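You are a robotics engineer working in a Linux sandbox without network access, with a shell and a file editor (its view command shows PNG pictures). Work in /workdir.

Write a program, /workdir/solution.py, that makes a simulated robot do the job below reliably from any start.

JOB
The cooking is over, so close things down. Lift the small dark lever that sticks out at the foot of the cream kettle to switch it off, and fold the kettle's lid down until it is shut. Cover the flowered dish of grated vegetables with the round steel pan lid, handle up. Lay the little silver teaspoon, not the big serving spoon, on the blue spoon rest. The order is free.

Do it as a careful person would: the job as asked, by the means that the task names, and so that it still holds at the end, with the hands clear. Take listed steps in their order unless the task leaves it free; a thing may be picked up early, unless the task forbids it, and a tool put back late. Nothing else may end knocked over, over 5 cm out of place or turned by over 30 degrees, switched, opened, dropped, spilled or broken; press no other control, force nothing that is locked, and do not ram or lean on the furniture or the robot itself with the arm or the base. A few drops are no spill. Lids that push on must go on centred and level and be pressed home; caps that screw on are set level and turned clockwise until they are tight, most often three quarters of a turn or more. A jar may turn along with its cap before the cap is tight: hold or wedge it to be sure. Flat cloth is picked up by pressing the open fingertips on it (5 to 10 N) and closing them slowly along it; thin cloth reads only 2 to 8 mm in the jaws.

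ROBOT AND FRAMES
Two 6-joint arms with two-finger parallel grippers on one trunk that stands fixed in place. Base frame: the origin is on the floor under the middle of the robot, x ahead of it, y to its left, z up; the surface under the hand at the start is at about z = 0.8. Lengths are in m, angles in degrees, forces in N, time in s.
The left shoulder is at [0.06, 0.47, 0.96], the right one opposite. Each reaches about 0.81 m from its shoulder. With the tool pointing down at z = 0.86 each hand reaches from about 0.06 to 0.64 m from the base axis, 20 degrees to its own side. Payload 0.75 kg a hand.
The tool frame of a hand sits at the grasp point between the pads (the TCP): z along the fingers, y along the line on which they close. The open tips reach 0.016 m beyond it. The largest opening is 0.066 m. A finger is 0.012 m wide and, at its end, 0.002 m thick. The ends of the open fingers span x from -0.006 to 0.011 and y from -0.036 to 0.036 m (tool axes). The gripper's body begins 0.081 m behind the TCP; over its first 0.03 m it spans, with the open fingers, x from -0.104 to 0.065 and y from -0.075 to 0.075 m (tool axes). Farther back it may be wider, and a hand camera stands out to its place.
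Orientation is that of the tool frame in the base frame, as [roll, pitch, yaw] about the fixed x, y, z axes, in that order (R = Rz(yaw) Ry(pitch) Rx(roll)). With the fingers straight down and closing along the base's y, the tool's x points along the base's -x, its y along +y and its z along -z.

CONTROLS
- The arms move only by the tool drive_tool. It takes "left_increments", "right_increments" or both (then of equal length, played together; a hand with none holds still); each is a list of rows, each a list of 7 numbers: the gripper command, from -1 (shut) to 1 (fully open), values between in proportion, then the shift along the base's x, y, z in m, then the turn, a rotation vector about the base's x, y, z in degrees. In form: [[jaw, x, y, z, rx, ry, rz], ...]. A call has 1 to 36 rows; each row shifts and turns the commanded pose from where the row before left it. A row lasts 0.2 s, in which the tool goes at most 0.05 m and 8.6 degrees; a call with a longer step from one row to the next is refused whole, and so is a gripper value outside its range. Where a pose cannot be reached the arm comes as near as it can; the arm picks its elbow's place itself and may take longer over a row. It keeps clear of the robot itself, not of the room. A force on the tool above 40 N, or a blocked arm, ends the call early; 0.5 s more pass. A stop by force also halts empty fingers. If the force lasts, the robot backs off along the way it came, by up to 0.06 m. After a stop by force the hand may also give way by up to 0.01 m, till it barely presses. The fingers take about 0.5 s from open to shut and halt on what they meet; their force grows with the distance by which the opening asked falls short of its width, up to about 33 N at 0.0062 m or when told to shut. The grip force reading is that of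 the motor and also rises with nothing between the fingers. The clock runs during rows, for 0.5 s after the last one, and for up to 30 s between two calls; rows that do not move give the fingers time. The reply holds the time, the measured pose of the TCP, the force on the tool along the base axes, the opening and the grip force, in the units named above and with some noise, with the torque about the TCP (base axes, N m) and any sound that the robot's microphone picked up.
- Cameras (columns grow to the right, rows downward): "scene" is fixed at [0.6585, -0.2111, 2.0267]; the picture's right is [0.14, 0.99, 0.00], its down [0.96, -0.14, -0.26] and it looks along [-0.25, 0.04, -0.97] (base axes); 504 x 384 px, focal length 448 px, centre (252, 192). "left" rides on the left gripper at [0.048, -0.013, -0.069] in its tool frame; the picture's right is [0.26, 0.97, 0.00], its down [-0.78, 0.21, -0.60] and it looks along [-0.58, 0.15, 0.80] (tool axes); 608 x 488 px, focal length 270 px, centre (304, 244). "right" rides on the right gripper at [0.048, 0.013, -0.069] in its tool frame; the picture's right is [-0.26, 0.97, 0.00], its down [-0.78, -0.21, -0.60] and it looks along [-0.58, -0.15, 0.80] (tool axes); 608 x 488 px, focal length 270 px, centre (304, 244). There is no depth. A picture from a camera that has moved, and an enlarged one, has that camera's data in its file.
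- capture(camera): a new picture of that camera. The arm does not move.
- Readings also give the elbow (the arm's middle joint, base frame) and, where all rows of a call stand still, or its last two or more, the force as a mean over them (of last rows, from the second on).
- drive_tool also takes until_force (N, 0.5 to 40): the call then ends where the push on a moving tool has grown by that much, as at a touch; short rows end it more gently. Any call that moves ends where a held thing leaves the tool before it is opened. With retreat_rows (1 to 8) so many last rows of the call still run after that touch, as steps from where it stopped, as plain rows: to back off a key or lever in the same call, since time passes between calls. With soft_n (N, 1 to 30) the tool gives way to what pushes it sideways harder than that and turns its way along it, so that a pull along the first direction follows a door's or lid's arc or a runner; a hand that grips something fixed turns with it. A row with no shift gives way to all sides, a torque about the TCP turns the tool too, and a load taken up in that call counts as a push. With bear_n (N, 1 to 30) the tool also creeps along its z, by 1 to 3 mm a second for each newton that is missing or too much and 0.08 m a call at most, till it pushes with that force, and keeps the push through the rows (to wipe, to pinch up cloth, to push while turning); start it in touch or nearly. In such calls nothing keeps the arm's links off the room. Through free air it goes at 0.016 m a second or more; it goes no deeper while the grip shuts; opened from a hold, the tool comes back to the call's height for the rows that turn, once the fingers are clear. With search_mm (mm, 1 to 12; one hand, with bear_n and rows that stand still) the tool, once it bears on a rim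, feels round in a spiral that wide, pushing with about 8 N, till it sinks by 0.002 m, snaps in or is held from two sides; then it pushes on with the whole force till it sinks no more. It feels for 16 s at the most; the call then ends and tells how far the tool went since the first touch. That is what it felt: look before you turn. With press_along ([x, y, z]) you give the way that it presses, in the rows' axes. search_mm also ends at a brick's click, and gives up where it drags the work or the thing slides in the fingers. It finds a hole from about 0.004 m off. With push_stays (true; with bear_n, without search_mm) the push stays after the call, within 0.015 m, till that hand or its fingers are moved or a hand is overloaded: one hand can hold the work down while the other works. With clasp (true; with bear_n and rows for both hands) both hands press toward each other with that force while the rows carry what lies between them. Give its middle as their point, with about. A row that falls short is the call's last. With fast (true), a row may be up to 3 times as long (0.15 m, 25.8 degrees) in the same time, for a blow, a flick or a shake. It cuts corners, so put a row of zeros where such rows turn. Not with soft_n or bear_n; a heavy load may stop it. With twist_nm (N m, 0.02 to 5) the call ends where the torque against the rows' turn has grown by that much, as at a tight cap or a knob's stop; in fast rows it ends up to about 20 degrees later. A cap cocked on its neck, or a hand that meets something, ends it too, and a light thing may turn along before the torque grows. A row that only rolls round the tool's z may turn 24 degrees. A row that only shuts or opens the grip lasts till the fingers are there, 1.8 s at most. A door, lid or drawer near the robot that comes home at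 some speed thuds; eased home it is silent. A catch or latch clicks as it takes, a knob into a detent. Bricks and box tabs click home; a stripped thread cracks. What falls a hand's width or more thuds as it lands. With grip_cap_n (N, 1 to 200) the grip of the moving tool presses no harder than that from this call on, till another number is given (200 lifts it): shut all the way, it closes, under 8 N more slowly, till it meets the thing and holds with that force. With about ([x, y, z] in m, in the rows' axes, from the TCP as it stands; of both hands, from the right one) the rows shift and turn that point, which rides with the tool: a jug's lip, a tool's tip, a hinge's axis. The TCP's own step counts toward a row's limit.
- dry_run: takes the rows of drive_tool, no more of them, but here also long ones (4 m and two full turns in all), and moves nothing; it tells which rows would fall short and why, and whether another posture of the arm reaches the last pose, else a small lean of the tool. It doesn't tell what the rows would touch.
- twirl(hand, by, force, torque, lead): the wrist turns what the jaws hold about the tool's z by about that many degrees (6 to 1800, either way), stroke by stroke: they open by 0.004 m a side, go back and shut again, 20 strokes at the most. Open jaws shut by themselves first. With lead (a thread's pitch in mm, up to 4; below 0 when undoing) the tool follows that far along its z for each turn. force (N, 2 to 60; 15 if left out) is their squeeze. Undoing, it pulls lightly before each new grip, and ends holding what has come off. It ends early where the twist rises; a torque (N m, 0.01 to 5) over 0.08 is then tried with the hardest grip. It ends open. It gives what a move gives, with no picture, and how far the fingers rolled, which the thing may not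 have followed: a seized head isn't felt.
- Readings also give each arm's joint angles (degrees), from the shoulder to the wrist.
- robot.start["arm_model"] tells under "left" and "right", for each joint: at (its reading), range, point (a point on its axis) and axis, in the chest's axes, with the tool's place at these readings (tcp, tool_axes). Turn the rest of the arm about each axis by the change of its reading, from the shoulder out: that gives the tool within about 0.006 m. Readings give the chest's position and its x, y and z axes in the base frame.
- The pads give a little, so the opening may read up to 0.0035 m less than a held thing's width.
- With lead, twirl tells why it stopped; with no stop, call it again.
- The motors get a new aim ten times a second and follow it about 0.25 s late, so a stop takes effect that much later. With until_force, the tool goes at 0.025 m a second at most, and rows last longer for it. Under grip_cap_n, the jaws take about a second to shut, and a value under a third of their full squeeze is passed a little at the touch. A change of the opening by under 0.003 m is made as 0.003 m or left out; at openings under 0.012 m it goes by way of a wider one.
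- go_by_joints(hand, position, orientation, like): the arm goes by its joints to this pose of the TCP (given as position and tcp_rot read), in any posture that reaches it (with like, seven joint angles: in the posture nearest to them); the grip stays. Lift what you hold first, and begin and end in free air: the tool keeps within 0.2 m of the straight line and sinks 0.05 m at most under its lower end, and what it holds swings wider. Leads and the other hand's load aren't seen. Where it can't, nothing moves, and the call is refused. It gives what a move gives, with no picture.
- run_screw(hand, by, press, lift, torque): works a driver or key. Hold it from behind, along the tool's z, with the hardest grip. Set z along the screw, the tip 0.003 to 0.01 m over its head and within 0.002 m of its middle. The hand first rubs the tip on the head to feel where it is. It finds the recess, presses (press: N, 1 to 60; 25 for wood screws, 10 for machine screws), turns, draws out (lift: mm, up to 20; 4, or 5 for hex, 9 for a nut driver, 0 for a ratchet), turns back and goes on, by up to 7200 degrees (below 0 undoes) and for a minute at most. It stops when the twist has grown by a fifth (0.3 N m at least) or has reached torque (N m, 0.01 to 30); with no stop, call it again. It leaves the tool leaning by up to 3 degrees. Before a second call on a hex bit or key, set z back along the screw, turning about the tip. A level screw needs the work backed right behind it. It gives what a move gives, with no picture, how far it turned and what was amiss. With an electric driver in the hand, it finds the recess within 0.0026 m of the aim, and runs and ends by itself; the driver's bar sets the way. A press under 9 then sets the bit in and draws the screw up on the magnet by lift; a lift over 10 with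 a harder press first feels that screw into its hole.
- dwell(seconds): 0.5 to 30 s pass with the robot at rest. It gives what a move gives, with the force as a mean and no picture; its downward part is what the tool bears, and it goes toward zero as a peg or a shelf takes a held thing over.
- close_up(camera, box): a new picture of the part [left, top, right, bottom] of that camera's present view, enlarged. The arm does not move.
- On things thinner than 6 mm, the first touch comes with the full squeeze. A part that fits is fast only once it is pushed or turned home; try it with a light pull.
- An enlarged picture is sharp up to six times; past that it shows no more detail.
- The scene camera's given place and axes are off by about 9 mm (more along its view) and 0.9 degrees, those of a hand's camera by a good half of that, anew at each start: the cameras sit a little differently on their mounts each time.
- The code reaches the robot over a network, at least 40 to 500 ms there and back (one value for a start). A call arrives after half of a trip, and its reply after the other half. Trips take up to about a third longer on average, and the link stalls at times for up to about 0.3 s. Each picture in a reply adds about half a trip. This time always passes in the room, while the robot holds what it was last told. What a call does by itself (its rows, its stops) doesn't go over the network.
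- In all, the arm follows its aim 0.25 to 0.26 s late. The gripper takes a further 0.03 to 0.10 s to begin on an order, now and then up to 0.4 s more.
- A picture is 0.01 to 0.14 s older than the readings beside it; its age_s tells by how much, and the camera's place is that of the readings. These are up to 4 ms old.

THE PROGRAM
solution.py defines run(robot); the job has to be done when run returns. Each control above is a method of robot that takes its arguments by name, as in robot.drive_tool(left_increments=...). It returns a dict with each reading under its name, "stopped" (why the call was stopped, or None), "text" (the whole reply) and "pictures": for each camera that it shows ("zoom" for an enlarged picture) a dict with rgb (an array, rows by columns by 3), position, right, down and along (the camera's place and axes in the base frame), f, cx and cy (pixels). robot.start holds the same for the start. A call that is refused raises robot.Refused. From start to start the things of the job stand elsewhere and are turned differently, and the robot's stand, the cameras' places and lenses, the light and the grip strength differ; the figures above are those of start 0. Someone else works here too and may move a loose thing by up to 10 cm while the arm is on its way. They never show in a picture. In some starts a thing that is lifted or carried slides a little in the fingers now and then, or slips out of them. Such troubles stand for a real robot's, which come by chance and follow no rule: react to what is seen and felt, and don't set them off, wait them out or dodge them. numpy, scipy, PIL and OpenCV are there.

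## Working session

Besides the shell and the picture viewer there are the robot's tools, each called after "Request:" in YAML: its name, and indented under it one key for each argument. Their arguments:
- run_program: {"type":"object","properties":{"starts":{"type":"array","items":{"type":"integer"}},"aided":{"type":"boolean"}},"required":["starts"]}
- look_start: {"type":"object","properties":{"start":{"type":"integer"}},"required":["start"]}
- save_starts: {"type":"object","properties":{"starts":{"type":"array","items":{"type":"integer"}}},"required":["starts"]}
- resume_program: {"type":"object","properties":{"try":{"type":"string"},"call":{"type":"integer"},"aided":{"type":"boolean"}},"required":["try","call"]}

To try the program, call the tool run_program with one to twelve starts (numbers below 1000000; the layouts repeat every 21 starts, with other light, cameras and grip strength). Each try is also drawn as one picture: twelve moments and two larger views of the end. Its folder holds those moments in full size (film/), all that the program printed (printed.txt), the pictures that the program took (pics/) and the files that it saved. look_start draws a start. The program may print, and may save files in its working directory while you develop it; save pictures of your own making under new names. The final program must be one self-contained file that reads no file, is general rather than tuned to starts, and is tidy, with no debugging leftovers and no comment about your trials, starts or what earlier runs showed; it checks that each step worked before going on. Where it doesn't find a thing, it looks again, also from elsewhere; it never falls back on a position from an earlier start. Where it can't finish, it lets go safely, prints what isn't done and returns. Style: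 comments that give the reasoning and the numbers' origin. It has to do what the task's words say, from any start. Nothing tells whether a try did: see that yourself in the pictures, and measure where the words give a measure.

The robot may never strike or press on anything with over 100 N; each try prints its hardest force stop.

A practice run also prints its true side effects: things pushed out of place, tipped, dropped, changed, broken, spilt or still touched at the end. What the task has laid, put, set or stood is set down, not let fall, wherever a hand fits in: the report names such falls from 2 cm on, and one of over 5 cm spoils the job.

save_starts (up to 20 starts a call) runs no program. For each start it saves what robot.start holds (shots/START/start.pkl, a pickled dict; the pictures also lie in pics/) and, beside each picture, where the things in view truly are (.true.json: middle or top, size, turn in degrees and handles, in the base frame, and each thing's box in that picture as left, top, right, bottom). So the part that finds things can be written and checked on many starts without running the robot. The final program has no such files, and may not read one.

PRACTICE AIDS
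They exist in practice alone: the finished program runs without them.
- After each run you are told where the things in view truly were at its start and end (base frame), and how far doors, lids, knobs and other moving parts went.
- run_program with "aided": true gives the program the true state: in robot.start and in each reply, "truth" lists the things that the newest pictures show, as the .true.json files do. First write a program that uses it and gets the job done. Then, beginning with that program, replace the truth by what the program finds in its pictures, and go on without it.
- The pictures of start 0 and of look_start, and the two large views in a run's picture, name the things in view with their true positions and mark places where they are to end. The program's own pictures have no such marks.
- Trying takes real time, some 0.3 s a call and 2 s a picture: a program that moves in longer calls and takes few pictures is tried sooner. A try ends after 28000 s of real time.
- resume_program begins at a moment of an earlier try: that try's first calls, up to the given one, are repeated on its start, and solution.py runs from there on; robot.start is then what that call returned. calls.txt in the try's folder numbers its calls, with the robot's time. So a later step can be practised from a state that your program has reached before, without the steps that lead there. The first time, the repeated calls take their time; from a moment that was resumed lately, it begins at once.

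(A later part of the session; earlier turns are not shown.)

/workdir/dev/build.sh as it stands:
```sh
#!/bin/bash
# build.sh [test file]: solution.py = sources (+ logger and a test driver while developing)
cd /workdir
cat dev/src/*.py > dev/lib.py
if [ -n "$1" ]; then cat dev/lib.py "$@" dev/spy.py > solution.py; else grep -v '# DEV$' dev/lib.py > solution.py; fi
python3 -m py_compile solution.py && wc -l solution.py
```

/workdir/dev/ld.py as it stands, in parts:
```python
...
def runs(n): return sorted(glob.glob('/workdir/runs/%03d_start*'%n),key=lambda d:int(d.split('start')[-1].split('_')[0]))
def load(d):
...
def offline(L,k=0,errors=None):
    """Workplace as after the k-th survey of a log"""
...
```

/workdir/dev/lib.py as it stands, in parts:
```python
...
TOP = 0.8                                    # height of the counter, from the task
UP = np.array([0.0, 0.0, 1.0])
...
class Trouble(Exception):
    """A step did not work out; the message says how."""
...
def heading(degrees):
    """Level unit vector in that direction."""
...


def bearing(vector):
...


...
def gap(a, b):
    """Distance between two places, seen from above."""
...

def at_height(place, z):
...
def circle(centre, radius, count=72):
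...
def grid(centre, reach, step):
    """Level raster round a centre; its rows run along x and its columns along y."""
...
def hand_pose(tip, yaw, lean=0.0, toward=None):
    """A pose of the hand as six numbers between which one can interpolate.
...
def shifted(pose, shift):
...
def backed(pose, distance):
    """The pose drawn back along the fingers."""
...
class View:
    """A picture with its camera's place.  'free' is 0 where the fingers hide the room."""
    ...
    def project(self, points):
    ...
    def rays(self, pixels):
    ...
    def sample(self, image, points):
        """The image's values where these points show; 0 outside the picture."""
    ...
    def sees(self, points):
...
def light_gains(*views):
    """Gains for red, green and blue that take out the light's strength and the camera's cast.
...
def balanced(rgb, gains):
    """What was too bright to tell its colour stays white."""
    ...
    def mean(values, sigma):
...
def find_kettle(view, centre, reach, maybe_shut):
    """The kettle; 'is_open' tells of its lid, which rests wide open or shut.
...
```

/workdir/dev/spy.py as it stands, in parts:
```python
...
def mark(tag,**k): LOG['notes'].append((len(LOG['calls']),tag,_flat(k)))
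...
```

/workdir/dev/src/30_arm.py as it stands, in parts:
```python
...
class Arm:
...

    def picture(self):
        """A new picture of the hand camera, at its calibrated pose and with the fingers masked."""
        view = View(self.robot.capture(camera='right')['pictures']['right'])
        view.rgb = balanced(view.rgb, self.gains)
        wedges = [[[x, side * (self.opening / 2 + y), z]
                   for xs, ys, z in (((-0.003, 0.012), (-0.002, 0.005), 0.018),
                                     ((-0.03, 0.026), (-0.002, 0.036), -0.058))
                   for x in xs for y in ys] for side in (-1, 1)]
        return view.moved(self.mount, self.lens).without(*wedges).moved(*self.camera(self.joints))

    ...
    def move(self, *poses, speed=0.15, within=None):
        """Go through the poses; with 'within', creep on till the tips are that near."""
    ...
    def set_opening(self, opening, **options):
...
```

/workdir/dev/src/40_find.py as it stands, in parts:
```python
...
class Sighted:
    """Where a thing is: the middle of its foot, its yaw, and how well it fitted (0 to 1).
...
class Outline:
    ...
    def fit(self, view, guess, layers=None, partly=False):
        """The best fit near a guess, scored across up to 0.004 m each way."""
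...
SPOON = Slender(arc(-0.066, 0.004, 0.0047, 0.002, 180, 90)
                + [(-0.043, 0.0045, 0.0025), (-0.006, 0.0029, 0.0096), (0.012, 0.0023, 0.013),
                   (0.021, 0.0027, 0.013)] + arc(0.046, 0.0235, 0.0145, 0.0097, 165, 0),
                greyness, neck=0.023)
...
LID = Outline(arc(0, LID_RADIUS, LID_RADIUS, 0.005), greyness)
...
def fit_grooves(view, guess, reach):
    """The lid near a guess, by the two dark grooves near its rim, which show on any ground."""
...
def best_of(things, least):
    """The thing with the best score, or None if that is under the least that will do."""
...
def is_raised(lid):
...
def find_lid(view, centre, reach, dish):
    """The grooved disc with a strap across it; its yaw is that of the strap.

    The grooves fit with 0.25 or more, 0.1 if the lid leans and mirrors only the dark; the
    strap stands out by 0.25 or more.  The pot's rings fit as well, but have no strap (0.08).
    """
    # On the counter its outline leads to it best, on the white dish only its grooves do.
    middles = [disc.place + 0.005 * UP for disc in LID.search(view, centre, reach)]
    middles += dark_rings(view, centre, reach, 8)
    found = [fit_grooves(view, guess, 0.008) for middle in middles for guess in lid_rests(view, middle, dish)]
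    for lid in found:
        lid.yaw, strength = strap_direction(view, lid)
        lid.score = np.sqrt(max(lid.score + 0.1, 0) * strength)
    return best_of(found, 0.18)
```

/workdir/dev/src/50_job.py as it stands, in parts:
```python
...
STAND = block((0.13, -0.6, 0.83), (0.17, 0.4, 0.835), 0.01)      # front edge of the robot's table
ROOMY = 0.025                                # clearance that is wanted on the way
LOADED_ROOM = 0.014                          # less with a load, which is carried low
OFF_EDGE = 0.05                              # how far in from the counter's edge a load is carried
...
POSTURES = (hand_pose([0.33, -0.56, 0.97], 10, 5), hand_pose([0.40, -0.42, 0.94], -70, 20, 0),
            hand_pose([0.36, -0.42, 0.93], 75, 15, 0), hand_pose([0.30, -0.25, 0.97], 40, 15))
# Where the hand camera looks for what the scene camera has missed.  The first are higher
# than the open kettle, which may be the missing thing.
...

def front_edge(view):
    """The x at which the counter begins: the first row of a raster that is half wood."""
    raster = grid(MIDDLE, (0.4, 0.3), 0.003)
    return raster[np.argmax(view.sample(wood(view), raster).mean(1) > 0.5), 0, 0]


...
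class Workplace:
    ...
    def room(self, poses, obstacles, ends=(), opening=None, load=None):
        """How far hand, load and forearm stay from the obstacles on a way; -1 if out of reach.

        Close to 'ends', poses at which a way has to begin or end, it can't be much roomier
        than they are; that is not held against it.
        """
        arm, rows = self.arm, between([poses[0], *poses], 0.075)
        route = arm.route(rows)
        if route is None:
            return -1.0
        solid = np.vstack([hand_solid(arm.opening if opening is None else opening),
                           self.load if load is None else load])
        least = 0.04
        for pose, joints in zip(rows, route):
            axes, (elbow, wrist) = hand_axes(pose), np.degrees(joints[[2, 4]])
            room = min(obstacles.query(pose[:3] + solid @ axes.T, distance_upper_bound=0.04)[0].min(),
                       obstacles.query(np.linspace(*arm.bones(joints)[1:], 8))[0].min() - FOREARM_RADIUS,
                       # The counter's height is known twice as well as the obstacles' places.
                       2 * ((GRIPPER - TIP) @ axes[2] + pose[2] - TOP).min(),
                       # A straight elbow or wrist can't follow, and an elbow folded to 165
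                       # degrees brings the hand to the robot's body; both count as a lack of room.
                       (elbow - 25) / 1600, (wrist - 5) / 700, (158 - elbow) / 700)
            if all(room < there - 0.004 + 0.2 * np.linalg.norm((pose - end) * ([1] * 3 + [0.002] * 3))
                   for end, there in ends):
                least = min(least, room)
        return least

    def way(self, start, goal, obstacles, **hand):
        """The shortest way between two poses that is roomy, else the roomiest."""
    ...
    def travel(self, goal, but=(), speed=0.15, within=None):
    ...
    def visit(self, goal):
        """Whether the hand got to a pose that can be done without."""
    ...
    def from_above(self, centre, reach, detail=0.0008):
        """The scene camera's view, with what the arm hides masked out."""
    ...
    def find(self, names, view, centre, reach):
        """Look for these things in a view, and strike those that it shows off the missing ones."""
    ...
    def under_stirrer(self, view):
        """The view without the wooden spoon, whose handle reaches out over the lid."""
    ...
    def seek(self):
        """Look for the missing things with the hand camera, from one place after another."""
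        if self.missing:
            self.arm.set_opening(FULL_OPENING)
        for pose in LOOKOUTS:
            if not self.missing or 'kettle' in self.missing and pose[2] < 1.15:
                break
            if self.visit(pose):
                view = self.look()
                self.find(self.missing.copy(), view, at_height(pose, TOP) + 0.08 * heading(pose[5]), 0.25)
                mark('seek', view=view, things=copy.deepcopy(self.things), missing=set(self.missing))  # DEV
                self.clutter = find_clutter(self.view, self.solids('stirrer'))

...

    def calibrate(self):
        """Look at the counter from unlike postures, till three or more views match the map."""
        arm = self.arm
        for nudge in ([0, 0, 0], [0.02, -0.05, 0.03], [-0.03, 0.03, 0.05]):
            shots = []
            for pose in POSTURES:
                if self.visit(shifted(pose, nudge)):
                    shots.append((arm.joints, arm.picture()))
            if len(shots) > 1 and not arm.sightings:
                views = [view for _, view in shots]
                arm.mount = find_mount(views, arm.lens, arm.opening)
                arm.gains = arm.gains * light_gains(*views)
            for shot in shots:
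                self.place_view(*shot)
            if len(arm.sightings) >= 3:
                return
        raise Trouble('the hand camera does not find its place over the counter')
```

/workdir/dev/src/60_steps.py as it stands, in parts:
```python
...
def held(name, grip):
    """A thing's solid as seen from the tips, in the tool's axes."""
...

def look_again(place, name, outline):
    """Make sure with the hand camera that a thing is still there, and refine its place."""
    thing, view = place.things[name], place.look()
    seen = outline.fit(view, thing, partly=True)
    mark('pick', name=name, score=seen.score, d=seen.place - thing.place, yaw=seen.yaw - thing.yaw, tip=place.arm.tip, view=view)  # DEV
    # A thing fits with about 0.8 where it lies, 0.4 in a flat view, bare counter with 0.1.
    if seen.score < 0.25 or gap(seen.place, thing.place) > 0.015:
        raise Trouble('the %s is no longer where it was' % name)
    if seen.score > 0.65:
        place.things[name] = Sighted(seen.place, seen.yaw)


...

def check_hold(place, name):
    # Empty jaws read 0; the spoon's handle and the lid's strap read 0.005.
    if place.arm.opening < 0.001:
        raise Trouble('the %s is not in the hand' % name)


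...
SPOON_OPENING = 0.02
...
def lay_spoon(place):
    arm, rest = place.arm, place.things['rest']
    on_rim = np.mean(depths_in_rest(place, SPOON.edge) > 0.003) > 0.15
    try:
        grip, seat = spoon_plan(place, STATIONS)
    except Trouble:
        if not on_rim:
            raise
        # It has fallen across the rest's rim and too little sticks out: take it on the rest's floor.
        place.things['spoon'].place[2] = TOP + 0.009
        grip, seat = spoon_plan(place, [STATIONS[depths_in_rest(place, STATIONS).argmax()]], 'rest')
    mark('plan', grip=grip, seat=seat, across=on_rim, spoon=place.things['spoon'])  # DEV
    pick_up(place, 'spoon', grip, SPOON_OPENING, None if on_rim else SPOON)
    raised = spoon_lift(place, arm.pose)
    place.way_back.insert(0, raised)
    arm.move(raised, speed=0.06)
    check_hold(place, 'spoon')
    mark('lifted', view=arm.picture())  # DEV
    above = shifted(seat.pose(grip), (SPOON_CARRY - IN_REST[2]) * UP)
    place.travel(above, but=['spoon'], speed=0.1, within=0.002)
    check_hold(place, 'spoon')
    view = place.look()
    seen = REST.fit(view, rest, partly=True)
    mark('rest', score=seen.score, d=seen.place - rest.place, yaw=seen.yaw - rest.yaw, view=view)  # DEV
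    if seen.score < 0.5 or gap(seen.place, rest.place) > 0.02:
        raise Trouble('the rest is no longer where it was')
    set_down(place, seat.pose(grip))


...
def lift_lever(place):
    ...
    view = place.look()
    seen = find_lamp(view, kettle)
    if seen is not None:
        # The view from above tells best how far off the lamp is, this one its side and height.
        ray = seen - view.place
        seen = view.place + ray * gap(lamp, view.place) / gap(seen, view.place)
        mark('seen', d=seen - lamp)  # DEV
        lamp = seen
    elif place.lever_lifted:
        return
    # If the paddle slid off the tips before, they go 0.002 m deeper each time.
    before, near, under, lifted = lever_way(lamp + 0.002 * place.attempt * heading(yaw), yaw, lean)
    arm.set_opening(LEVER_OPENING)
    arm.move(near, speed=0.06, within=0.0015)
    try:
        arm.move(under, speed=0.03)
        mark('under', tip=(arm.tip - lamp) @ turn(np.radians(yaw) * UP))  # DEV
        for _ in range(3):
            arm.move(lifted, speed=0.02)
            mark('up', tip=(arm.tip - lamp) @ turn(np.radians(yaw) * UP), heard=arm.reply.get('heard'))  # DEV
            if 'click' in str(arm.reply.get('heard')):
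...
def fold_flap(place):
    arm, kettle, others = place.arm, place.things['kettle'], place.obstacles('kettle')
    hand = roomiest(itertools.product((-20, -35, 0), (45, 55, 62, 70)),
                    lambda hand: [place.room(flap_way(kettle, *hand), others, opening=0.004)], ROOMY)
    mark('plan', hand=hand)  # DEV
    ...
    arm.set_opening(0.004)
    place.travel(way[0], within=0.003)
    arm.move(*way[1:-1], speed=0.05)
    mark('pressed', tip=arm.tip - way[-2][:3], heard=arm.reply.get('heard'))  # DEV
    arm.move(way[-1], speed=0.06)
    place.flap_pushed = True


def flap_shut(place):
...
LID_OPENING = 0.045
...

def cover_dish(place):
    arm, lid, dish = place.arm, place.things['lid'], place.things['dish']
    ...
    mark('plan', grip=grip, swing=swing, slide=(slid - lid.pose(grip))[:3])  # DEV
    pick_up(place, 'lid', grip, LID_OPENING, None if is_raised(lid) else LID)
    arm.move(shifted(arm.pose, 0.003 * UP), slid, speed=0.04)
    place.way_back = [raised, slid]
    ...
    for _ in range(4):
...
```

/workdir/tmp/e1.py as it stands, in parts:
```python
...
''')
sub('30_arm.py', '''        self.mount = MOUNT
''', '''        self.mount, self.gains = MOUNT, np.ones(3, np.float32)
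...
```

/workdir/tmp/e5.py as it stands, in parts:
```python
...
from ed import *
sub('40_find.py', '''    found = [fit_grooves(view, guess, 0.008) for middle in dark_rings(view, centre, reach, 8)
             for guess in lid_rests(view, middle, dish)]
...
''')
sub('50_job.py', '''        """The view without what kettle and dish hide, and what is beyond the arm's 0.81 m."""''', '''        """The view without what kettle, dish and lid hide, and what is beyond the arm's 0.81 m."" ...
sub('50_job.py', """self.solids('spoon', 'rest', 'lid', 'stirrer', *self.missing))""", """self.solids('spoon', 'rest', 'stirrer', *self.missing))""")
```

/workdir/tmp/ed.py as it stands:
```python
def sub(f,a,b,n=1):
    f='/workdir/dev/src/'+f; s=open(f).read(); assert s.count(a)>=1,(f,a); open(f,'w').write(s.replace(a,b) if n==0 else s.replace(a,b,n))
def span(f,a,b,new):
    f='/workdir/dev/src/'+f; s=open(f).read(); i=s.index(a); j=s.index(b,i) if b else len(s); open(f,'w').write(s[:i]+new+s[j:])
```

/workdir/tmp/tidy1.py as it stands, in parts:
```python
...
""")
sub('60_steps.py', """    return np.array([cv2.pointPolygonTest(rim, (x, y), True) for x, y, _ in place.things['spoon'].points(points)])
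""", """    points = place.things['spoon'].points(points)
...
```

```bash
cd /workdir; cat > dev/src/25_scene.py <<'EOF'
def enlarged(robot, camera, whole, wanted, zoom):
    """The part of a camera's whole view that has the wanted pixels, pieced together from close-ups.

    Each close-up has an exposure of its own, so each is scaled to the whole picture's.
    """
    size = np.array(whole.rgb.shape[1::-1])
    wanted = np.clip(wanted.reshape(-1, 2), 0, size - 1)
    low, high = np.floor(wanted.min(0)), np.ceil(wanted.max(0)) + 1
    tile = np.round(size / zoom)
    view = copy.copy(whole)
    view.focal, view.centre = whole.focal * zoom, (whole.centre - low) * zoom
    columns, rows = np.int32((high - low) * zoom)
    points = view.place + view.rays(np.stack(np.meshgrid(np.arange(columns), np.arange(rows)), -1))
    view.rgb, view.free = whole.sample(whole.rgb, points), whole.sample(whole.free, points)
    counts = np.ceil(np.maximum((high - low - 4) / (tile - 4), 1)).astype(int)
    starts = [np.linspace(a, b - t, n) if n > 1 else [(a + b - t) / 2]
              for a, b, t, n in zip(low, high, tile, counts)]
    for corner in itertools.product(*starts):
        corner = np.clip(np.round(corner), 0, size - tile)
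        if not np.all((wanted >= corner) & (wanted < corner + tile), 1).any():
            continue
        box = [int(edge) for edge in np.r_[corner, corner + tile]]
        part = View(robot.close_up(camera=camera, box=box)['pictures']['zoom'])
        inside, pixels = part.sees(points), part.sample(part.rgb, points)
        view.rgb[inside] = pixels[inside] * view.rgb[inside].mean(0) / pixels[inside].mean(0)
    return view


def scene_view(robot, centre, reach, detail):
    """The scene camera's view of a patch of the counter, on which a pixel is 'detail' wide."""
    whole = View(robot.capture(camera='scene')['pictures']['scene'])
    zoom = np.clip(np.linalg.norm(centre - whole.place) / whole.focal / detail, 1.2, 6)
    view = enlarged(robot, 'scene', whole, whole.project(grid(centre, reach, 0.01)), zoom)
    view.rgb = balanced(view.rgb, light_gains(whole))
    return view


EOF
cat > tmp/e6.py <<'EOF'
import sys; sys.path.insert(0,'tmp')
from ed import *
sub('30_arm.py', '''    def picture(self):''', '''    def picture(self, zoom=1):''')
sub('30_arm.py', '''        view.rgb = balanced(view.rgb, self.gains)
''', '''        if zoom > 1:
            view = enlarged(self.robot, 'right', view, np.argwhere(view.free.T), zoom)
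        view.rgb = balanced(view.rgb, self.gains)
''')
sub('40_find.py', 'return best_of(found, 0.18)', 'return best_of(found, 0.2)')
span('50_job.py', '# Where the hand camera looks for', 'def front_edge', '''# Where the hand camera looks for what the scene camera has missed.  All but the last are at
# the counter's front edge, clear of the tall kettle, which may be the missing thing.
LOOKOUTS = [hand_pose([x, y, z], yaw) for x, y, z, yaw in (
    (0.22, -0.45, 1.1, 0), (0.22, -0.24, 0.98, 10), (0.22, -0.06, 0.98, 30), (0.48, -0.3, 1.0, 30))]


def looked_at(pose):
    """The middle of what the camera of an upright hand sees of the counter."""
    return at_height(pose, TOP) + 0.08 * heading(pose[5])


''')
span('50_job.py', "            if not self.missing or 'kettle' in self.missing", "                mark('seek'", '''            if not self.missing or 'kettle' in self.missing and pose is LOOKOUTS[-1]:
                break
            if self.visit(pose):
                self.look()
                view = self.arm.picture(zoom=1.9)              # the most that four close-ups give
                self.find(self.missing.copy(), view, looked_at(pose), 0.25)
''')
span('50_job.py', '    def calibrate(self):', '            if len(shots) > 1', '''    def over_map(self, pose):
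        """The pose, moved inward while it has room, till the scene camera sees what the hand's does."""
        obstacles = self.obstacles()
        while self.view.sees(circle(looked_at(pose), 0.15)).mean() < 0.9:
            inward = shifted(pose, [0, 0.03, 0.003])
            if self.room([inward], obstacles) < WIDE:
                break
            pose = inward
        return pose

    def calibrate(self):
        """Look at the counter from unlike postures, till three or more views match the map."""
        arm = self.arm
        for nudge in ([0, 0, 0], [0.02, -0.05, 0.03], [-0.03, 0.03, 0.05]):
            shots = []
            for pose in POSTURES:
                if self.visit(self.over_map(shifted(pose, nudge))):
                    shots.append((arm.joints, arm.picture()))
''')
sub('50_job.py', '''ROOMY = 0.025                                # clearance that is wanted on the way
''', '''WIDE = 0.04                                  # clearance beyond which more does not count
ROOMY = 0.025                                # clearance that is wanted on the way
''')
sub('50_job.py', 'least = 0.04\n', 'least = WIDE\n')
sub('50_job.py', 'distance_upper_bound=0.04', 'distance_upper_bound=WIDE')
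span('60_steps.py', 'def look_again(', 'def check_hold(', '''def outline_stays(place, name, outline):
    """Whether the hand camera shows a thing where it was; a good view also refines its place.

    A thing that has fallen onto another has no outline to go by, as its height is unsure;
    it is taken where the view from above has it.
    """
    thing, view = place.things[name], place.look()
    if outline is None:
        return True
    seen = outline.fit(view, thing, partly=True)
    mark('pick', name=name, score=seen.score, d=seen.place - thing.place, yaw=seen.yaw - thing.yaw, tip=place.arm.tip, view=view)  # DEV
    # A thing fits with about 0.8 where it lies, 0.4 in a flat view, bare counter with 0.1.
    if seen.score < 0.25 or gap(seen.place, thing.place) > 0.015:
        return False
    if seen.score > 0.65:
        place.things[name] = Sighted(seen.place, seen.yaw)
    return True


def pick_up(place, name, grip, opening, stays):
    """Come down on a thing, asking stays() at each stage whether it is still there, and grip it."""
    def look():
        if not stays():
            raise Trouble('the %s is no longer where it was' % name)

    arm = place.arm
    arm.set_opening(max(opening, 0.03))
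    place.travel(backed(place.things[name].pose(grip), 0.05), within=0.003)
    # Creeping is for free air; the last stretch is short enough to come out right.
    for distance, within in ((0.02, 0.0015), (0.0, 0.003)):
        look()
        if arm.order != opening:
            arm.set_opening(opening)
        arm.move(backed(place.things[name].pose(grip), distance), speed=0.04, within=within)
    look()
    arm.set_opening(0.0)
    mark('grip', name=name, opening=arm.opening, tip=arm.tip - place.things[name].pose(grip)[:3])  # DEV
    check_hold(place, name)
    place.load, place.way_back = held(name, grip), [arm.pose]


''')
sub('60_steps.py', '''    pick_up(place, 'spoon', grip, SPOON_OPENING, None if on_rim else SPOON)
''', '''    pick_up(place, 'spoon', grip, SPOON_OPENING,
            lambda: outline_stays(place, 'spoon', None if on_rim else SPOON))
''')
sub('60_steps.py', '''    pick_up(place, 'lid', grip, LID_OPENING, None if is_raised(lid) else LID)
''', '''    # A look on the way in, with the arm stretched as it will be, calibrates it for that reach.
    lookout = hand_pose(lid.place - 0.18 * heading(bearing(lid.place - arm.chain.shoulder)) + 0.16 * UP,
                        lid.pose(grip)[5], 20)
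    if place.room([lookout], place.obstacles()) > ROOMY and place.visit(lookout):
        place.look()
    pick_up(place, 'lid', grip, LID_OPENING, lambda: lid_stays(place, lid))
''')
sub('60_steps.py', '''def cover_dish(place):''', '''def lid_stays(place, lid):
    """From close by, the grey hob may hide the lid's outline; then its grooves decide, from above."""
    mark('grooves', view=(v := place.under_stirrer(place.from_above(lid.place, 0.1))), seen=(s := fit_grooves(v, lid, 0.01)), d=s.place - lid.place)  # DEV
    if outline_stays(place, 'lid', None if is_raised(lid) else LID):
        return True
    seen = fit_grooves(place.under_stirrer(place.from_above(lid.place, 0.1)), lid, 0.01)
    return seen.score > 0.12 and gap(seen.place, lid.place) < 0.004


def cover_dish(place):''')
sub('60_steps.py', '''    elif place.lever_lifted:
        return
''', '''    elif place.lever_lifted:
        return
    elif place.attempt == 0:
        raise Trouble('the lamp does not show where the lever was')
''')
sub('60_steps.py', '''    place.travel(way[0], within=0.003)
    arm.move(*way[1:-1], speed=0.05)
''', '''    place.travel(way[0], within=0.003)
    seen = find_kettle(place.from_above(kettle.place, 0.25, 0.0015), kettle.place, 0.12, maybe_shut=False)
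    mark('kettle', seen=seen, d=seen and seen.place - kettle.place)  # DEV
    if seen and gap(seen.place, kettle.place) > 0.02 and place.attempt < 2:
        raise Trouble('the kettle is no longer where it was')
    arm.move(*way[1:-1], speed=0.05)
''')
EOF
python3 tmp/e6.py; dev/build.sh dev/t_0.py; cat > tmp/k6.py <<'EOF'
import sys; sys.path.insert(0,'dev')
from ld import *
for d in runs(27)+runs(21):
    L=load(d); w,v=offline(L,0); w.arm.errors=np.zeros(16); ob=w.obstacles(); lid=w.things['lid']
    P=[w.over_map(p) for p in POSTURES]
    look=hand_pose(lid.place - 0.18 * heading(bearing(lid.place - w.arm.chain.shoulder)) + 0.16 * UP,43,20)
    print(d[-3:],' '.join('%.2f/%.2f/%d'%(q[1]-p[1],v.sees(circle(looked_at(q),0.15)).mean(),1000*w.room([q],ob)) for p,q in zip(POSTURES,P)),'| look',[round(1000*w.room([p],ob)) for p in LOOKOUTS],'lid',round(1000*w.room([look],ob)))
EOF
python3 tmp/k6.py
```

```text
1969 solution.py
111 0.00/1.00/40 0.00/1.00/40 0.00/1.00/39 0.00/1.00/40 | look [40, 40, 34, 29] lid 39
209 0.00/1.00/40 0.00/1.00/40 0.00/1.00/39 0.00/1.00/40 | look [40, 40, 34, 29] lid 34
222 0.00/1.00/40 0.00/1.00/40 0.00/1.00/39 0.00/1.00/40 | look [40, 40, 34, 29] lid 38
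240 0.30/1.00/40 0.24/0.96/40 0.09/1.00/40 0.00/1.00/40 | look [40, 40, 34, 29] lid 34
244 0.00/1.00/40 0.00/1.00/40 0.00/1.00/39 0.00/1.00/40 | look [40, 40, 34, 29] lid 36
250 0.00/1.00/40 0.00/1.00/40 0.00/1.00/39 0.00/1.00/40 | look [40, 40, 34, 29] lid 40
261 0.27/1.00/40 0.21/1.00/40 0.06/0.97/40 0.00/1.00/40 | look [40, 40, 34, 29] lid 33
266 0.00/1.00/40 0.00/1.00/40 0.00/1.00/39 0.00/1.00/40 | look [40, 40, 34, 29] lid 37
278 0.03/1.00/40 0.00/1.00/40 0.00/1.00/39 0.00/1.00/40 | look [40, 40, 34, 29] lid 38
280 0.00/1.00/40 0.00/1.00/40 0.00/1.00/39 0.00/1.00/40 | look [40, 40, 34, 29] lid 34
283 0.06/0.90/40 0.03/0.99/40 0.00/1.00/39 0.00/1.00/40 | look [40, 40, 34, 29] lid 33
297 0.00/1.00/40 0.00/1.00/40 0.00/1.00/39 0.00/1.00/40 | look [40, 40, 34, 29] lid 32
105 0.00/1.00/40 0.00/1.00/40 0.00/1.00/39 0.00/1.00/40 | look [40, 40, 34, 29] lid 36
106 0.00/1.00/40 0.00/1.00/40 0.00/1.00/39 0.00/1.00/40 | look [40, 40, 34, 29] lid 27
107 0.00/1.00/40 0.00/1.00/40 0.00/1.00/39 0.00/1.00/40 | look [40, 40, 34, 29] lid 32
108 0.00/1.00/40 0.00/1.00/40 0.00/1.00/39 0.00/1.00/40 | look [40, 40, 34, 29] lid 34
109 0.00/1.00/40 0.00/1.00/40 0.00/1.00/39 0.00/1.00/40 | look [40, 40, 34, 29] lid 36
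110 0.00/1.00/40 0.00/1.00/40 0.00/1.00/39 0.00/1.00/40 | look [40, 40, 34, 29] lid 36
111 0.00/1.00/40 0.00/1.00/40 0.00/1.00/39 0.00/1.00/40 | look [40, 40, 34, 29] lid 39
112 0.00/1.00/40 0.00/1.00/40 0.00/1.00/39 0.00/1.00/40 | look [40, 40, 34, 29] lid 35
113 0.00/1.00/40 0.00/1.00/40 0.00/1.00/39 0.00/1.00/40 | look [40, 40, 34, 29] lid 37
114 0.00/1.00/40 0.00/1.00/40 0.00/1.00/39 0.00/1.00/40 | look [40, 40, 34, 29] lid 36
115 0.00/1.00/40 0.00/1.00/40 0.00/1.00/39 0.00/1.00/40 | look [40, 40, 34, 29] lid 38
```

```bash
cd /workdir; cat > tmp/e7.py <<'EOF'
import sys; sys.path.insert(0,'tmp')
from ed import *
span('50_job.py', '    def over_map(self, pose):', '    def calibrate(self):', '''    def over_map(self, pose):
        """The pose, moved inward till the scene camera sees the ground that the hand's does.

        It keeps room for one more step, as the uncalibrated arm may be that far off.
        """
        obstacles, step = self.obstacles(), np.array([0, 0.03, 0.003])
        while (self.view.sees(circle(looked_at(pose), 0.15)).mean() < 0.9
               and self.room([shifted(pose, step), shifted(pose, 2 * step)], obstacles) > 0.9 * WIDE):
            pose = shifted(pose, step)
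        return pose

''')
EOF
python3 tmp/e7.py; dev/build.sh dev/t_0.py; python3 tmp/k6.py | grep -E '^(240|261|283)'
```

```text
1970 solution.py
240 0.30/1.00/40 0.24/0.96/40 0.09/1.00/40 0.00/1.00/40 | look [40, 40, 34, 29] lid 34
261 0.27/1.00/40 0.21/1.00/40 0.06/0.97/40 0.00/1.00/40 | look [40, 40, 34, 29] lid 33
283 0.06/0.90/40 0.03/0.99/40 0.00/1.00/39 0.00/1.00/40 | look [40, 40, 34, 29] lid 33
```

Request:
run_program:
  starts: [240,261,297,250,110,111,266,283,109,280]
  aided: false

```text
start 240: the program ran to its end; ended at 204 s after 110 calls; force stops 0; side effects: none; picture: runs/028_start240/film.png
truly, at the start (base frame, m): kettle switch middle [0.344, 0.075, 0.829], turned to 14.0 degrees (shut 0.0, open 14.0); kettle lid middle [0.441, 0.077, 1.072], turned to 81.7 degrees (shut 0.0, open 82.0); steel pan lid middle [0.66, -0.082, 0.817], turned -90.0 degrees; flowered bowl middle [0.46, -0.1, 0.825], turned -90.0 degrees; teaspoon middle [0.246, -0.001, 0.807], turned 95.0 degrees; spoon rest middle [0.351, -0.258, 0.814], turned 177.0 degrees; place mat middle [0.362, 0.655, 0.803], turned -90.0 degrees
truly, at the end (base frame, m): kettle switch middle [0.346, 0.077, 0.838], turned to 0.0 degrees (shut 0.0, open 14.0); kettle lid middle [0.444, 0.128, 1.015], turned to -0.0 degrees (shut 0.0, open 82.0); steel pan lid middle [0.459, -0.1, 0.862], turned -66.0 degrees; flowered bowl middle [0.46, -0.1, 0.825], turned -90.0 degrees; teaspoon middle [0.339, -0.25, 0.817], turned 177.0 degrees; spoon rest middle [0.351, -0.258, 0.814], turned 177.0 degrees; place mat middle [0.362, 0.655, 0.803], turned -90.0 degrees
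truly, parts that move: kettle switch turns from 0 (shut) to 14 (open) degrees: 14 at the start, 0 to 14 on the way, 0 at the end; kettle lid turns from 0 (shut) to 82 (open) degrees: 81.7 at the start, -0 to 81.9 on the way, -0 at the end; small plate knob turns from 0 (shut) to -250 (open) degrees: -0 at the start, -0 to -0 on the way, -0 at the end; utensil drawer slides from 0 (shut) to 330 (open) mm: 0 at the start, 0 to 0 on the way, 0 at the end
calls 110 pics 54 cpu 57

start 261: the program ran to its end; ended at 249 s after 125 calls; force stops 0; side effects: none; picture: runs/028_start261/film.png
truly, at the start (base frame, m): kettle switch middle [0.344, 0.075, 0.829], turned to 14.0 degrees (shut 0.0, open 14.0); kettle lid middle [0.441, 0.077, 1.072], turned to 81.7 degrees (shut 0.0, open 82.0); steel pan lid middle [0.66, -0.082, 0.817], turned -90.0 degrees; flowered bowl middle [0.46, -0.1, 0.825], turned -90.0 degrees; teaspoon middle [0.246, -0.001, 0.807], turned 95.0 degrees; spoon rest middle [0.351, -0.258, 0.814], turned 177.0 degrees; place mat middle [0.362, 0.655, 0.803], turned -90.0 degrees
truly, at the end (base frame, m): kettle switch middle [0.347, 0.078, 0.838], turned to 0.0 degrees (shut 0.0, open 14.0); kettle lid middle [0.444, 0.129, 1.015], turned to -0.0 degrees (shut 0.0, open 82.0); steel pan lid middle [0.459, -0.101, 0.862], turned -109.0 degrees; flowered bowl middle [0.46, -0.1, 0.825], turned -90.0 degrees; teaspoon middle [0.341, -0.251, 0.817], turned 178.0 degrees; spoon rest middle [0.351, -0.258, 0.814], turned 177.0 degrees; place mat middle [0.362, 0.655, 0.803], turned -90.0 degrees
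truly, parts that move: kettle switch turns from 0 (shut) to 14 (open) degrees: 14 at the start, 0 to 14 on the way, 0 at the end; kettle lid turns from 0 (shut) to 82 (open) degrees: 81.7 at the start, -0 to 81.8 on the way, -0 at the end; small plate knob turns from 0 (shut) to -250 (open) degrees: -0 at the start, -0 to -0 on the way, -0 at the end; utensil drawer slides from 0 (shut) to 330 (open) mm: 0 at the start, 0 to 0 on the way, 0 at the end; large plate knob turns from 0 (shut) to -250 (open) degrees: -0 at the start, -0 to -0 on the way, -0 at the end
the teaspoon on the rest: the spoon is no longer where it was
calls 125 pics 63 cpu 75

start 297: the program ran to its end; ended at 201 s after 112 calls; force stops 0; side effects: none; picture: runs/028_start297/film.png
truly, at the start (base frame, m): kettle switch middle [0.394, -0.025, 0.829], turned to 14.0 degrees (shut 0.0, open 14.0); kettle lid middle [0.491, -0.023, 1.072], turned to 81.7 degrees (shut 0.0, open 82.0); steel pan lid middle [0.71, -0.182, 0.817], turned -90.0 degrees; flowered bowl middle [0.51, -0.2, 0.825], turned -90.0 degrees; teaspoon middle [0.314, -0.176, 0.807], turned -99.0 degrees; spoon rest middle [0.422, -0.421, 0.814], turned 79.0 degrees; kettle middle [0.49, -0.002, 0.914], turned -90.0 degrees; place mat middle [0.412, 0.555, 0.803], turned -90.0 degrees
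truly, at the end (base frame, m): kettle switch middle [0.396, -0.022, 0.838], turned to 0.0 degrees (shut 0.0, open 14.0); kettle lid middle [0.494, 0.028, 1.015], turned to -0.0 degrees (shut 0.0, open 82.0); steel pan lid middle [0.509, -0.198, 0.862], turned -64.0 degrees; flowered bowl middle [0.51, -0.2, 0.825], turned -90.0 degrees; teaspoon middle [0.427, -0.416, 0.817], turned 79.0 degrees; spoon rest middle [0.422, -0.421, 0.814], turned 79.0 degrees; place mat middle [0.412, 0.555, 0.803], turned -90.0 degrees
truly, parts that move: kettle switch turns from 0 (shut) to 14 (open) degrees: 14 at the start, 0 to 14 on the way, 0 at the end; kettle lid turns from 0 (shut) to 82 (open) degrees: 81.7 at the start, -0 to 81.8 on the way, -0 at the end; small plate knob turns from 0 (shut) to -250 (open) degrees: -0 at the start, -0 to -0 on the way, -0 at the end
calls 112 pics 54 cpu 61

start 250: the program ran to its end; ended at 205 s after 122 calls; force stops 0; side effects: none; picture: runs/028_start250/film.png
truly, at the start (base frame, m): kettle switch middle [0.344, 0.025, 0.829], turned to 14.0 degrees (shut 0.0, open 14.0); kettle lid middle [0.441, 0.027, 1.072], turned to 81.7 degrees (shut 0.0, open 82.0); steel pan lid middle [0.66, -0.132, 0.817], turned -90.0 degrees; flowered bowl middle [0.458, -0.166, 0.825], turned 178.0 degrees; teaspoon middle [0.295, -0.074, 0.807], turned 100.0 degrees; spoon rest middle [0.366, -0.416, 0.814], turned 174.0 degrees; place mat middle [0.362, 0.605, 0.803], turned -90.0 degrees; kettle middle [0.44, 0.048, 0.914], turned -90.0 degrees
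truly, at the end (base frame, m): kettle switch middle [0.349, 0.026, 0.838], turned to 0.0 degrees (shut 0.0, open 14.0); kettle lid middle [0.446, 0.079, 1.015], turned to -0.0 degrees (shut 0.0, open 82.0); steel pan lid middle [0.457, -0.167, 0.862], turned -71.0 degrees; flowered bowl middle [0.458, -0.166, 0.825], turned 178.0 degrees; teaspoon middle [0.356, -0.406, 0.817], turned 173.0 degrees; spoon rest middle [0.366, -0.416, 0.814], turned 174.0 degrees; place mat middle [0.362, 0.605, 0.803], turned -90.0 degrees
truly, parts that move: kettle switch turns from 0 (shut) to 14 (open) degrees: 14 at the start, -0 to 14 on the way, 0 at the end; kettle lid turns from 0 (shut) to 82 (open) degrees: 81.7 at the start, -0 to 81.9 on the way, -0 at the end; small plate knob turns from 0 (shut) to -250 (open) degrees: -0 at the start, -0 to -0 on the way, -0 at the end; large plate knob turns from 0 (shut) to -250 (open) degrees: -0 at the start, -0 to -0 on the way, -0 at the end
calls 122 pics 64 cpu 60

start 110: the program ran to its end; ended at 211 s after 126 calls; force stops 0; side effects: none; picture: runs/028_start110/film.png
truly, at the start (base frame, m): kettle switch middle [0.344, 0.025, 0.829], turned to 14.0 degrees (shut 0.0, open 14.0); kettle lid middle [0.441, 0.027, 1.072], turned to 81.7 degrees (shut 0.0, open 82.0); steel pan lid middle [0.66, -0.132, 0.817], turned -90.0 degrees; flowered bowl middle [0.46, -0.15, 0.825], turned -90.0 degrees; teaspoon middle [0.247, -0.137, 0.807], turned -82.0 degrees; spoon rest middle [0.33, -0.399, 0.814], turned 122.0 degrees; place mat middle [0.362, 0.605, 0.803], turned -90.0 degrees; kettle middle [0.44, 0.049, 0.914], turned -90.0 degrees
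truly, at the end (base frame, m): kettle switch middle [0.347, 0.025, 0.838], turned to 0.0 degrees (shut 0.0, open 14.0); kettle lid middle [0.444, 0.078, 1.015], turned to -0.0 degrees (shut 0.0, open 82.0); steel pan lid middle [0.457, -0.151, 0.862], turned -67.0 degrees; flowered bowl middle [0.46, -0.15, 0.825], turned -90.0 degrees; teaspoon middle [0.332, -0.392, 0.817], turned 122.0 degrees; spoon rest middle [0.33, -0.399, 0.814], turned 122.0 degrees; place mat middle [0.362, 0.605, 0.803], turned -90.0 degrees
truly, parts that move: kettle switch turns from 0 (shut) to 14 (open) degrees: 14 at the start, -0 to 14 on the way, 0 at the end; kettle lid turns from 0 (shut) to 82 (open) degrees: 81.7 at the start, -0 to 81.9 on the way, -0 at the end; small plate knob turns from 0 (shut) to -250 (open) degrees: -0 at the start, -0 to -0 on the way, -0 at the end
calls 126 pics 67 cpu 67

start 111: the program ran to its end; ended at 251 s after 127 calls; force stops 0; side effects: none; picture: runs/028_start111/film.png
truly, at the start (base frame, m): kettle switch middle [0.344, 0.025, 0.829], turned to 14.0 degrees (shut 0.0, open 14.0); kettle lid middle [0.441, 0.027, 1.072], turned to 81.7 degrees (shut 0.0, open 82.0); steel pan lid middle [0.66, -0.132, 0.817], turned -90.0 degrees; flowered bowl middle [0.46, -0.15, 0.825], turned -90.0 degrees; teaspoon middle [0.275, -0.126, 0.807], turned 63.0 degrees; spoon rest middle [0.329, -0.426, 0.814], turned 70.0 degrees; kettle middle [0.44, 0.049, 0.914], turned -90.0 degrees; place mat middle [0.362, 0.605, 0.803], turned -90.0 degrees
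truly, at the end (base frame, m): kettle switch middle [0.346, 0.029, 0.838], turned to 0.0 degrees (shut 0.0, open 14.0); kettle lid middle [0.444, 0.079, 1.015], turned to -0.0 degrees (shut 0.0, open 82.0); steel pan lid middle [0.46, -0.151, 0.862], turned -65.0 degrees; flowered bowl middle [0.46, -0.15, 0.825], turned -90.0 degrees; teaspoon middle [0.341, -0.422, 0.817], turned 67.0 degrees; spoon rest middle [0.329, -0.426, 0.814], turned 69.0 degrees; place mat middle [0.362, 0.605, 0.803], turned -90.0 degrees
truly, parts that move: kettle switch turns from 0 (shut) to 14 (open) degrees: 14 at the start, 0 to 14 on the way, 0 at the end; kettle lid turns from 0 (shut) to 82 (open) degrees: 81.7 at the start, -0 to 81.9 on the way, -0 at the end; small plate knob turns from 0 (shut) to -250 (open) degrees: -0 at the start, -0 to -0 on the way, -0 at the end
the teaspoon on the rest: the spoon is no longer where it was
calls 127 pics 60 cpu 77

start 266: the program ran to its end; ended at 330 s after 204 calls; force stops 0; side effects: none; picture: runs/028_start266/film.png
truly, at the start (base frame, m): kettle switch middle [0.344, 0.025, 0.829], turned to 14.0 degrees (shut 0.0, open 14.0); kettle lid middle [0.441, 0.027, 1.072], turned to 81.7 degrees (shut 0.0, open 82.0); steel pan lid middle [0.66, -0.132, 0.817], turned -90.0 degrees; flowered bowl middle [0.46, -0.15, 0.825], turned -90.0 degrees; teaspoon middle [0.309, -0.144, 0.807], turned -88.0 degrees; spoon rest middle [0.333, -0.383, 0.814], turned -112.0 degrees; kettle middle [0.44, 0.048, 0.914], turned -90.0 degrees; place mat middle [0.362, 0.605, 0.803], turned -90.0 degrees
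truly, at the end (base frame, m): kettle switch middle [0.347, 0.027, 0.838], turned to 0.0 degrees (shut 0.0, open 14.0); kettle lid middle [0.445, 0.078, 1.015], turned to -0.0 degrees (shut 0.0, open 82.0); steel pan lid middle [0.458, -0.151, 0.862], turned -86.0 degrees; flowered bowl middle [0.46, -0.15, 0.825], turned -90.0 degrees; teaspoon middle [0.327, -0.39, 0.818], turned -111.0 degrees; spoon rest middle [0.333, -0.383, 0.814], turned -112.0 degrees; place mat middle [0.362, 0.605, 0.803], turned -90.0 degrees
truly, parts that move: kettle switch turns from 0 (shut) to 14 (open) degrees: 14 at the start, -0 to 14 on the way, 0 at the end; kettle lid turns from 0 (shut) to 82 (open) degrees: 81.7 at the start, -0 to 81.9 on the way, -0 at the end; small plate knob turns from 0 (shut) to -250 (open) degrees: -0 at the start, -0 to -0 on the way, -0 at the end; large plate knob turns from 0 (shut) to -250 (open) degrees: -0 at the start, -0 to -0 on the way, -0 at the end
the teaspoon on the rest: stopped in row 5 (right hand): the held thing left the tool
the teaspoon on the rest: the spoon is no longer where it was
the teaspoon on the rest: stopped in row 6 (right hand): the held thing left the tool
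calls 204 pics 120 cpu 111

start 283: the program ran to its end; ended at 270 s after 140 calls; force stops 0; side effects: none; picture: runs/028_start283/film.png
truly, at the start (base frame, m): kettle switch middle [0.344, -0.025, 0.829], turned to 14.0 degrees (shut 0.0, open 14.0); kettle lid middle [0.441, -0.023, 1.072], turned to 81.7 degrees (shut 0.0, open 82.0); steel pan lid middle [0.66, -0.182, 0.817], turned -90.0 degrees; flowered bowl middle [0.46, -0.2, 0.825], turned -90.0 degrees; teaspoon middle [0.281, -0.242, 0.807], turned 142.0 degrees; spoon rest middle [0.335, -0.409, 0.814], turned -171.0 degrees; place mat middle [0.362, 0.555, 0.803], turned -90.0 degrees; kettle middle [0.44, -0.002, 0.914], turned -90.0 degrees
truly, at the end (base frame, m): kettle switch middle [0.346, -0.023, 0.838], turned to 0.0 degrees (shut 0.0, open 14.0); kettle lid middle [0.444, 0.028, 1.015], turned to -0.0 degrees (shut 0.0, open 82.0); steel pan lid middle [0.459, -0.199, 0.862], turned -69.0 degrees; flowered bowl middle [0.46, -0.2, 0.825], turned -90.0 degrees; teaspoon middle [0.326, -0.402, 0.817], turned -171.0 degrees; spoon rest middle [0.335, -0.409, 0.814], turned -171.0 degrees; place mat middle [0.362, 0.555, 0.803], turned -90.0 degrees
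truly, parts that move: kettle switch turns from 0 (shut) to 14 (open) degrees: 14 at the start, -0 to 14 on the way, 0 at the end; kettle lid turns from 0 (shut) to 82 (open) degrees: 81.7 at the start, -0 to 81.8 on the way, -0 at the end; small plate knob turns from 0 (shut) to -250 (open) degrees: -0 at the start, -0 to -0 on the way, -0 at the end; large plate knob turns from 0 (shut) to -250 (open) degrees: -0 at the start, -0 to -0 on the way, -0 at the end
calls 140 pics 85 cpu 78

start 109: the program ran to its end; ended at 232 s after 149 calls; force stops 0; side effects: none; picture: runs/028_start109/film.png
truly, at the start (base frame, m): kettle switch middle [0.344, 0.025, 0.829], turned to 14.0 degrees (shut 0.0, open 14.0); kettle lid middle [0.441, 0.027, 1.072], turned to 81.7 degrees (shut 0.0, open 82.0); steel pan lid middle [0.66, -0.132, 0.817], turned -90.0 degrees; flowered bowl middle [0.46, -0.15, 0.825], turned -90.0 degrees; teaspoon middle [0.25, -0.14, 0.807], turned -102.0 degrees; spoon rest middle [0.388, -0.375, 0.814], turned 78.0 degrees; place mat middle [0.362, 0.605, 0.803], turned -90.0 degrees; kettle middle [0.44, 0.048, 0.914], turned -90.0 degrees
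truly, at the end (base frame, m): kettle switch middle [0.345, 0.027, 0.838], turned to 0.0 degrees (shut 0.0, open 14.0); kettle lid middle [0.443, 0.078, 1.015], turned to -0.0 degrees (shut 0.0, open 82.0); steel pan lid middle [0.458, -0.151, 0.862], turned -83.0 degrees; flowered bowl middle [0.46, -0.15, 0.825], turned -90.0 degrees; teaspoon middle [0.392, -0.371, 0.817], turned 80.0 degrees; spoon rest middle [0.388, -0.375, 0.814], turned 78.0 degrees; place mat middle [0.362, 0.605, 0.803], turned -90.0 degrees
truly, parts that move: kettle switch turns from 0 (shut) to 14 (open) degrees: 14 at the start, -0 to 14 on the way, 0 at the end; kettle lid turns from 0 (shut) to 82 (open) degrees: 81.7 at the start, -0 to 81.9 on the way, -0 at the end; small plate knob turns from 0 (shut) to -250 (open) degrees: -0 at the start, -0 to -0 on the way, -0 at the end
the teaspoon on the rest: stopped in row 5 (right hand): the held thing left the tool
calls 149 pics 78 cpu 77

start 280: the program ran to its end; ended at 212 s after 126 calls; force stops 0; side effects: none; picture: runs/028_start280/film.png
truly, at the start (base frame, m): kettle switch middle [0.344, 0.025, 0.829], turned to 14.0 degrees (shut 0.0, open 14.0); kettle lid middle [0.441, 0.027, 1.072], turned to 81.7 degrees (shut 0.0, open 82.0); steel pan lid middle [0.66, -0.132, 0.817], turned -90.0 degrees; flowered bowl middle [0.46, -0.15, 0.825], turned -90.0 degrees; teaspoon middle [0.322, -0.102, 0.807], turned 70.0 degrees; spoon rest middle [0.352, -0.365, 0.814], turned 51.0 degrees; place mat middle [0.362, 0.605, 0.803], turned -90.0 degrees; kettle middle [0.44, 0.049, 0.914], turned -90.0 degrees
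truly, at the end (base frame, m): kettle switch middle [0.346, 0.028, 0.838], turned to 0.0 degrees (shut 0.0, open 14.0); kettle lid middle [0.444, 0.078, 1.015], turned to -0.0 degrees (shut 0.0, open 82.0); steel pan lid middle [0.46, -0.148, 0.862], turned -66.0 degrees; flowered bowl middle [0.46, -0.15, 0.825], turned -90.0 degrees; teaspoon middle [0.357, -0.371, 0.817], turned 51.0 degrees; spoon rest middle [0.352, -0.365, 0.814], turned 51.0 degrees; place mat middle [0.362, 0.605, 0.803], turned -90.0 degrees
truly, parts that move: kettle switch turns from 0 (shut) to 14 (open) degrees: 14 at the start, -0 to 14 on the way, 0 at the end; kettle lid turns from 0 (shut) to 82 (open) degrees: 81.7 at the start, -0 to 81.9 on the way, -0 at the end; small plate knob turns from 0 (shut) to -250 (open) degrees: -0 at the start, -0 to -0 on the way, -0 at the end; large plate knob turns from 0 (shut) to -250 (open) degrees: -0 at the start, -0 to -0 on the way, -0 at the end
calls 126 pics 66 cpu 64
```

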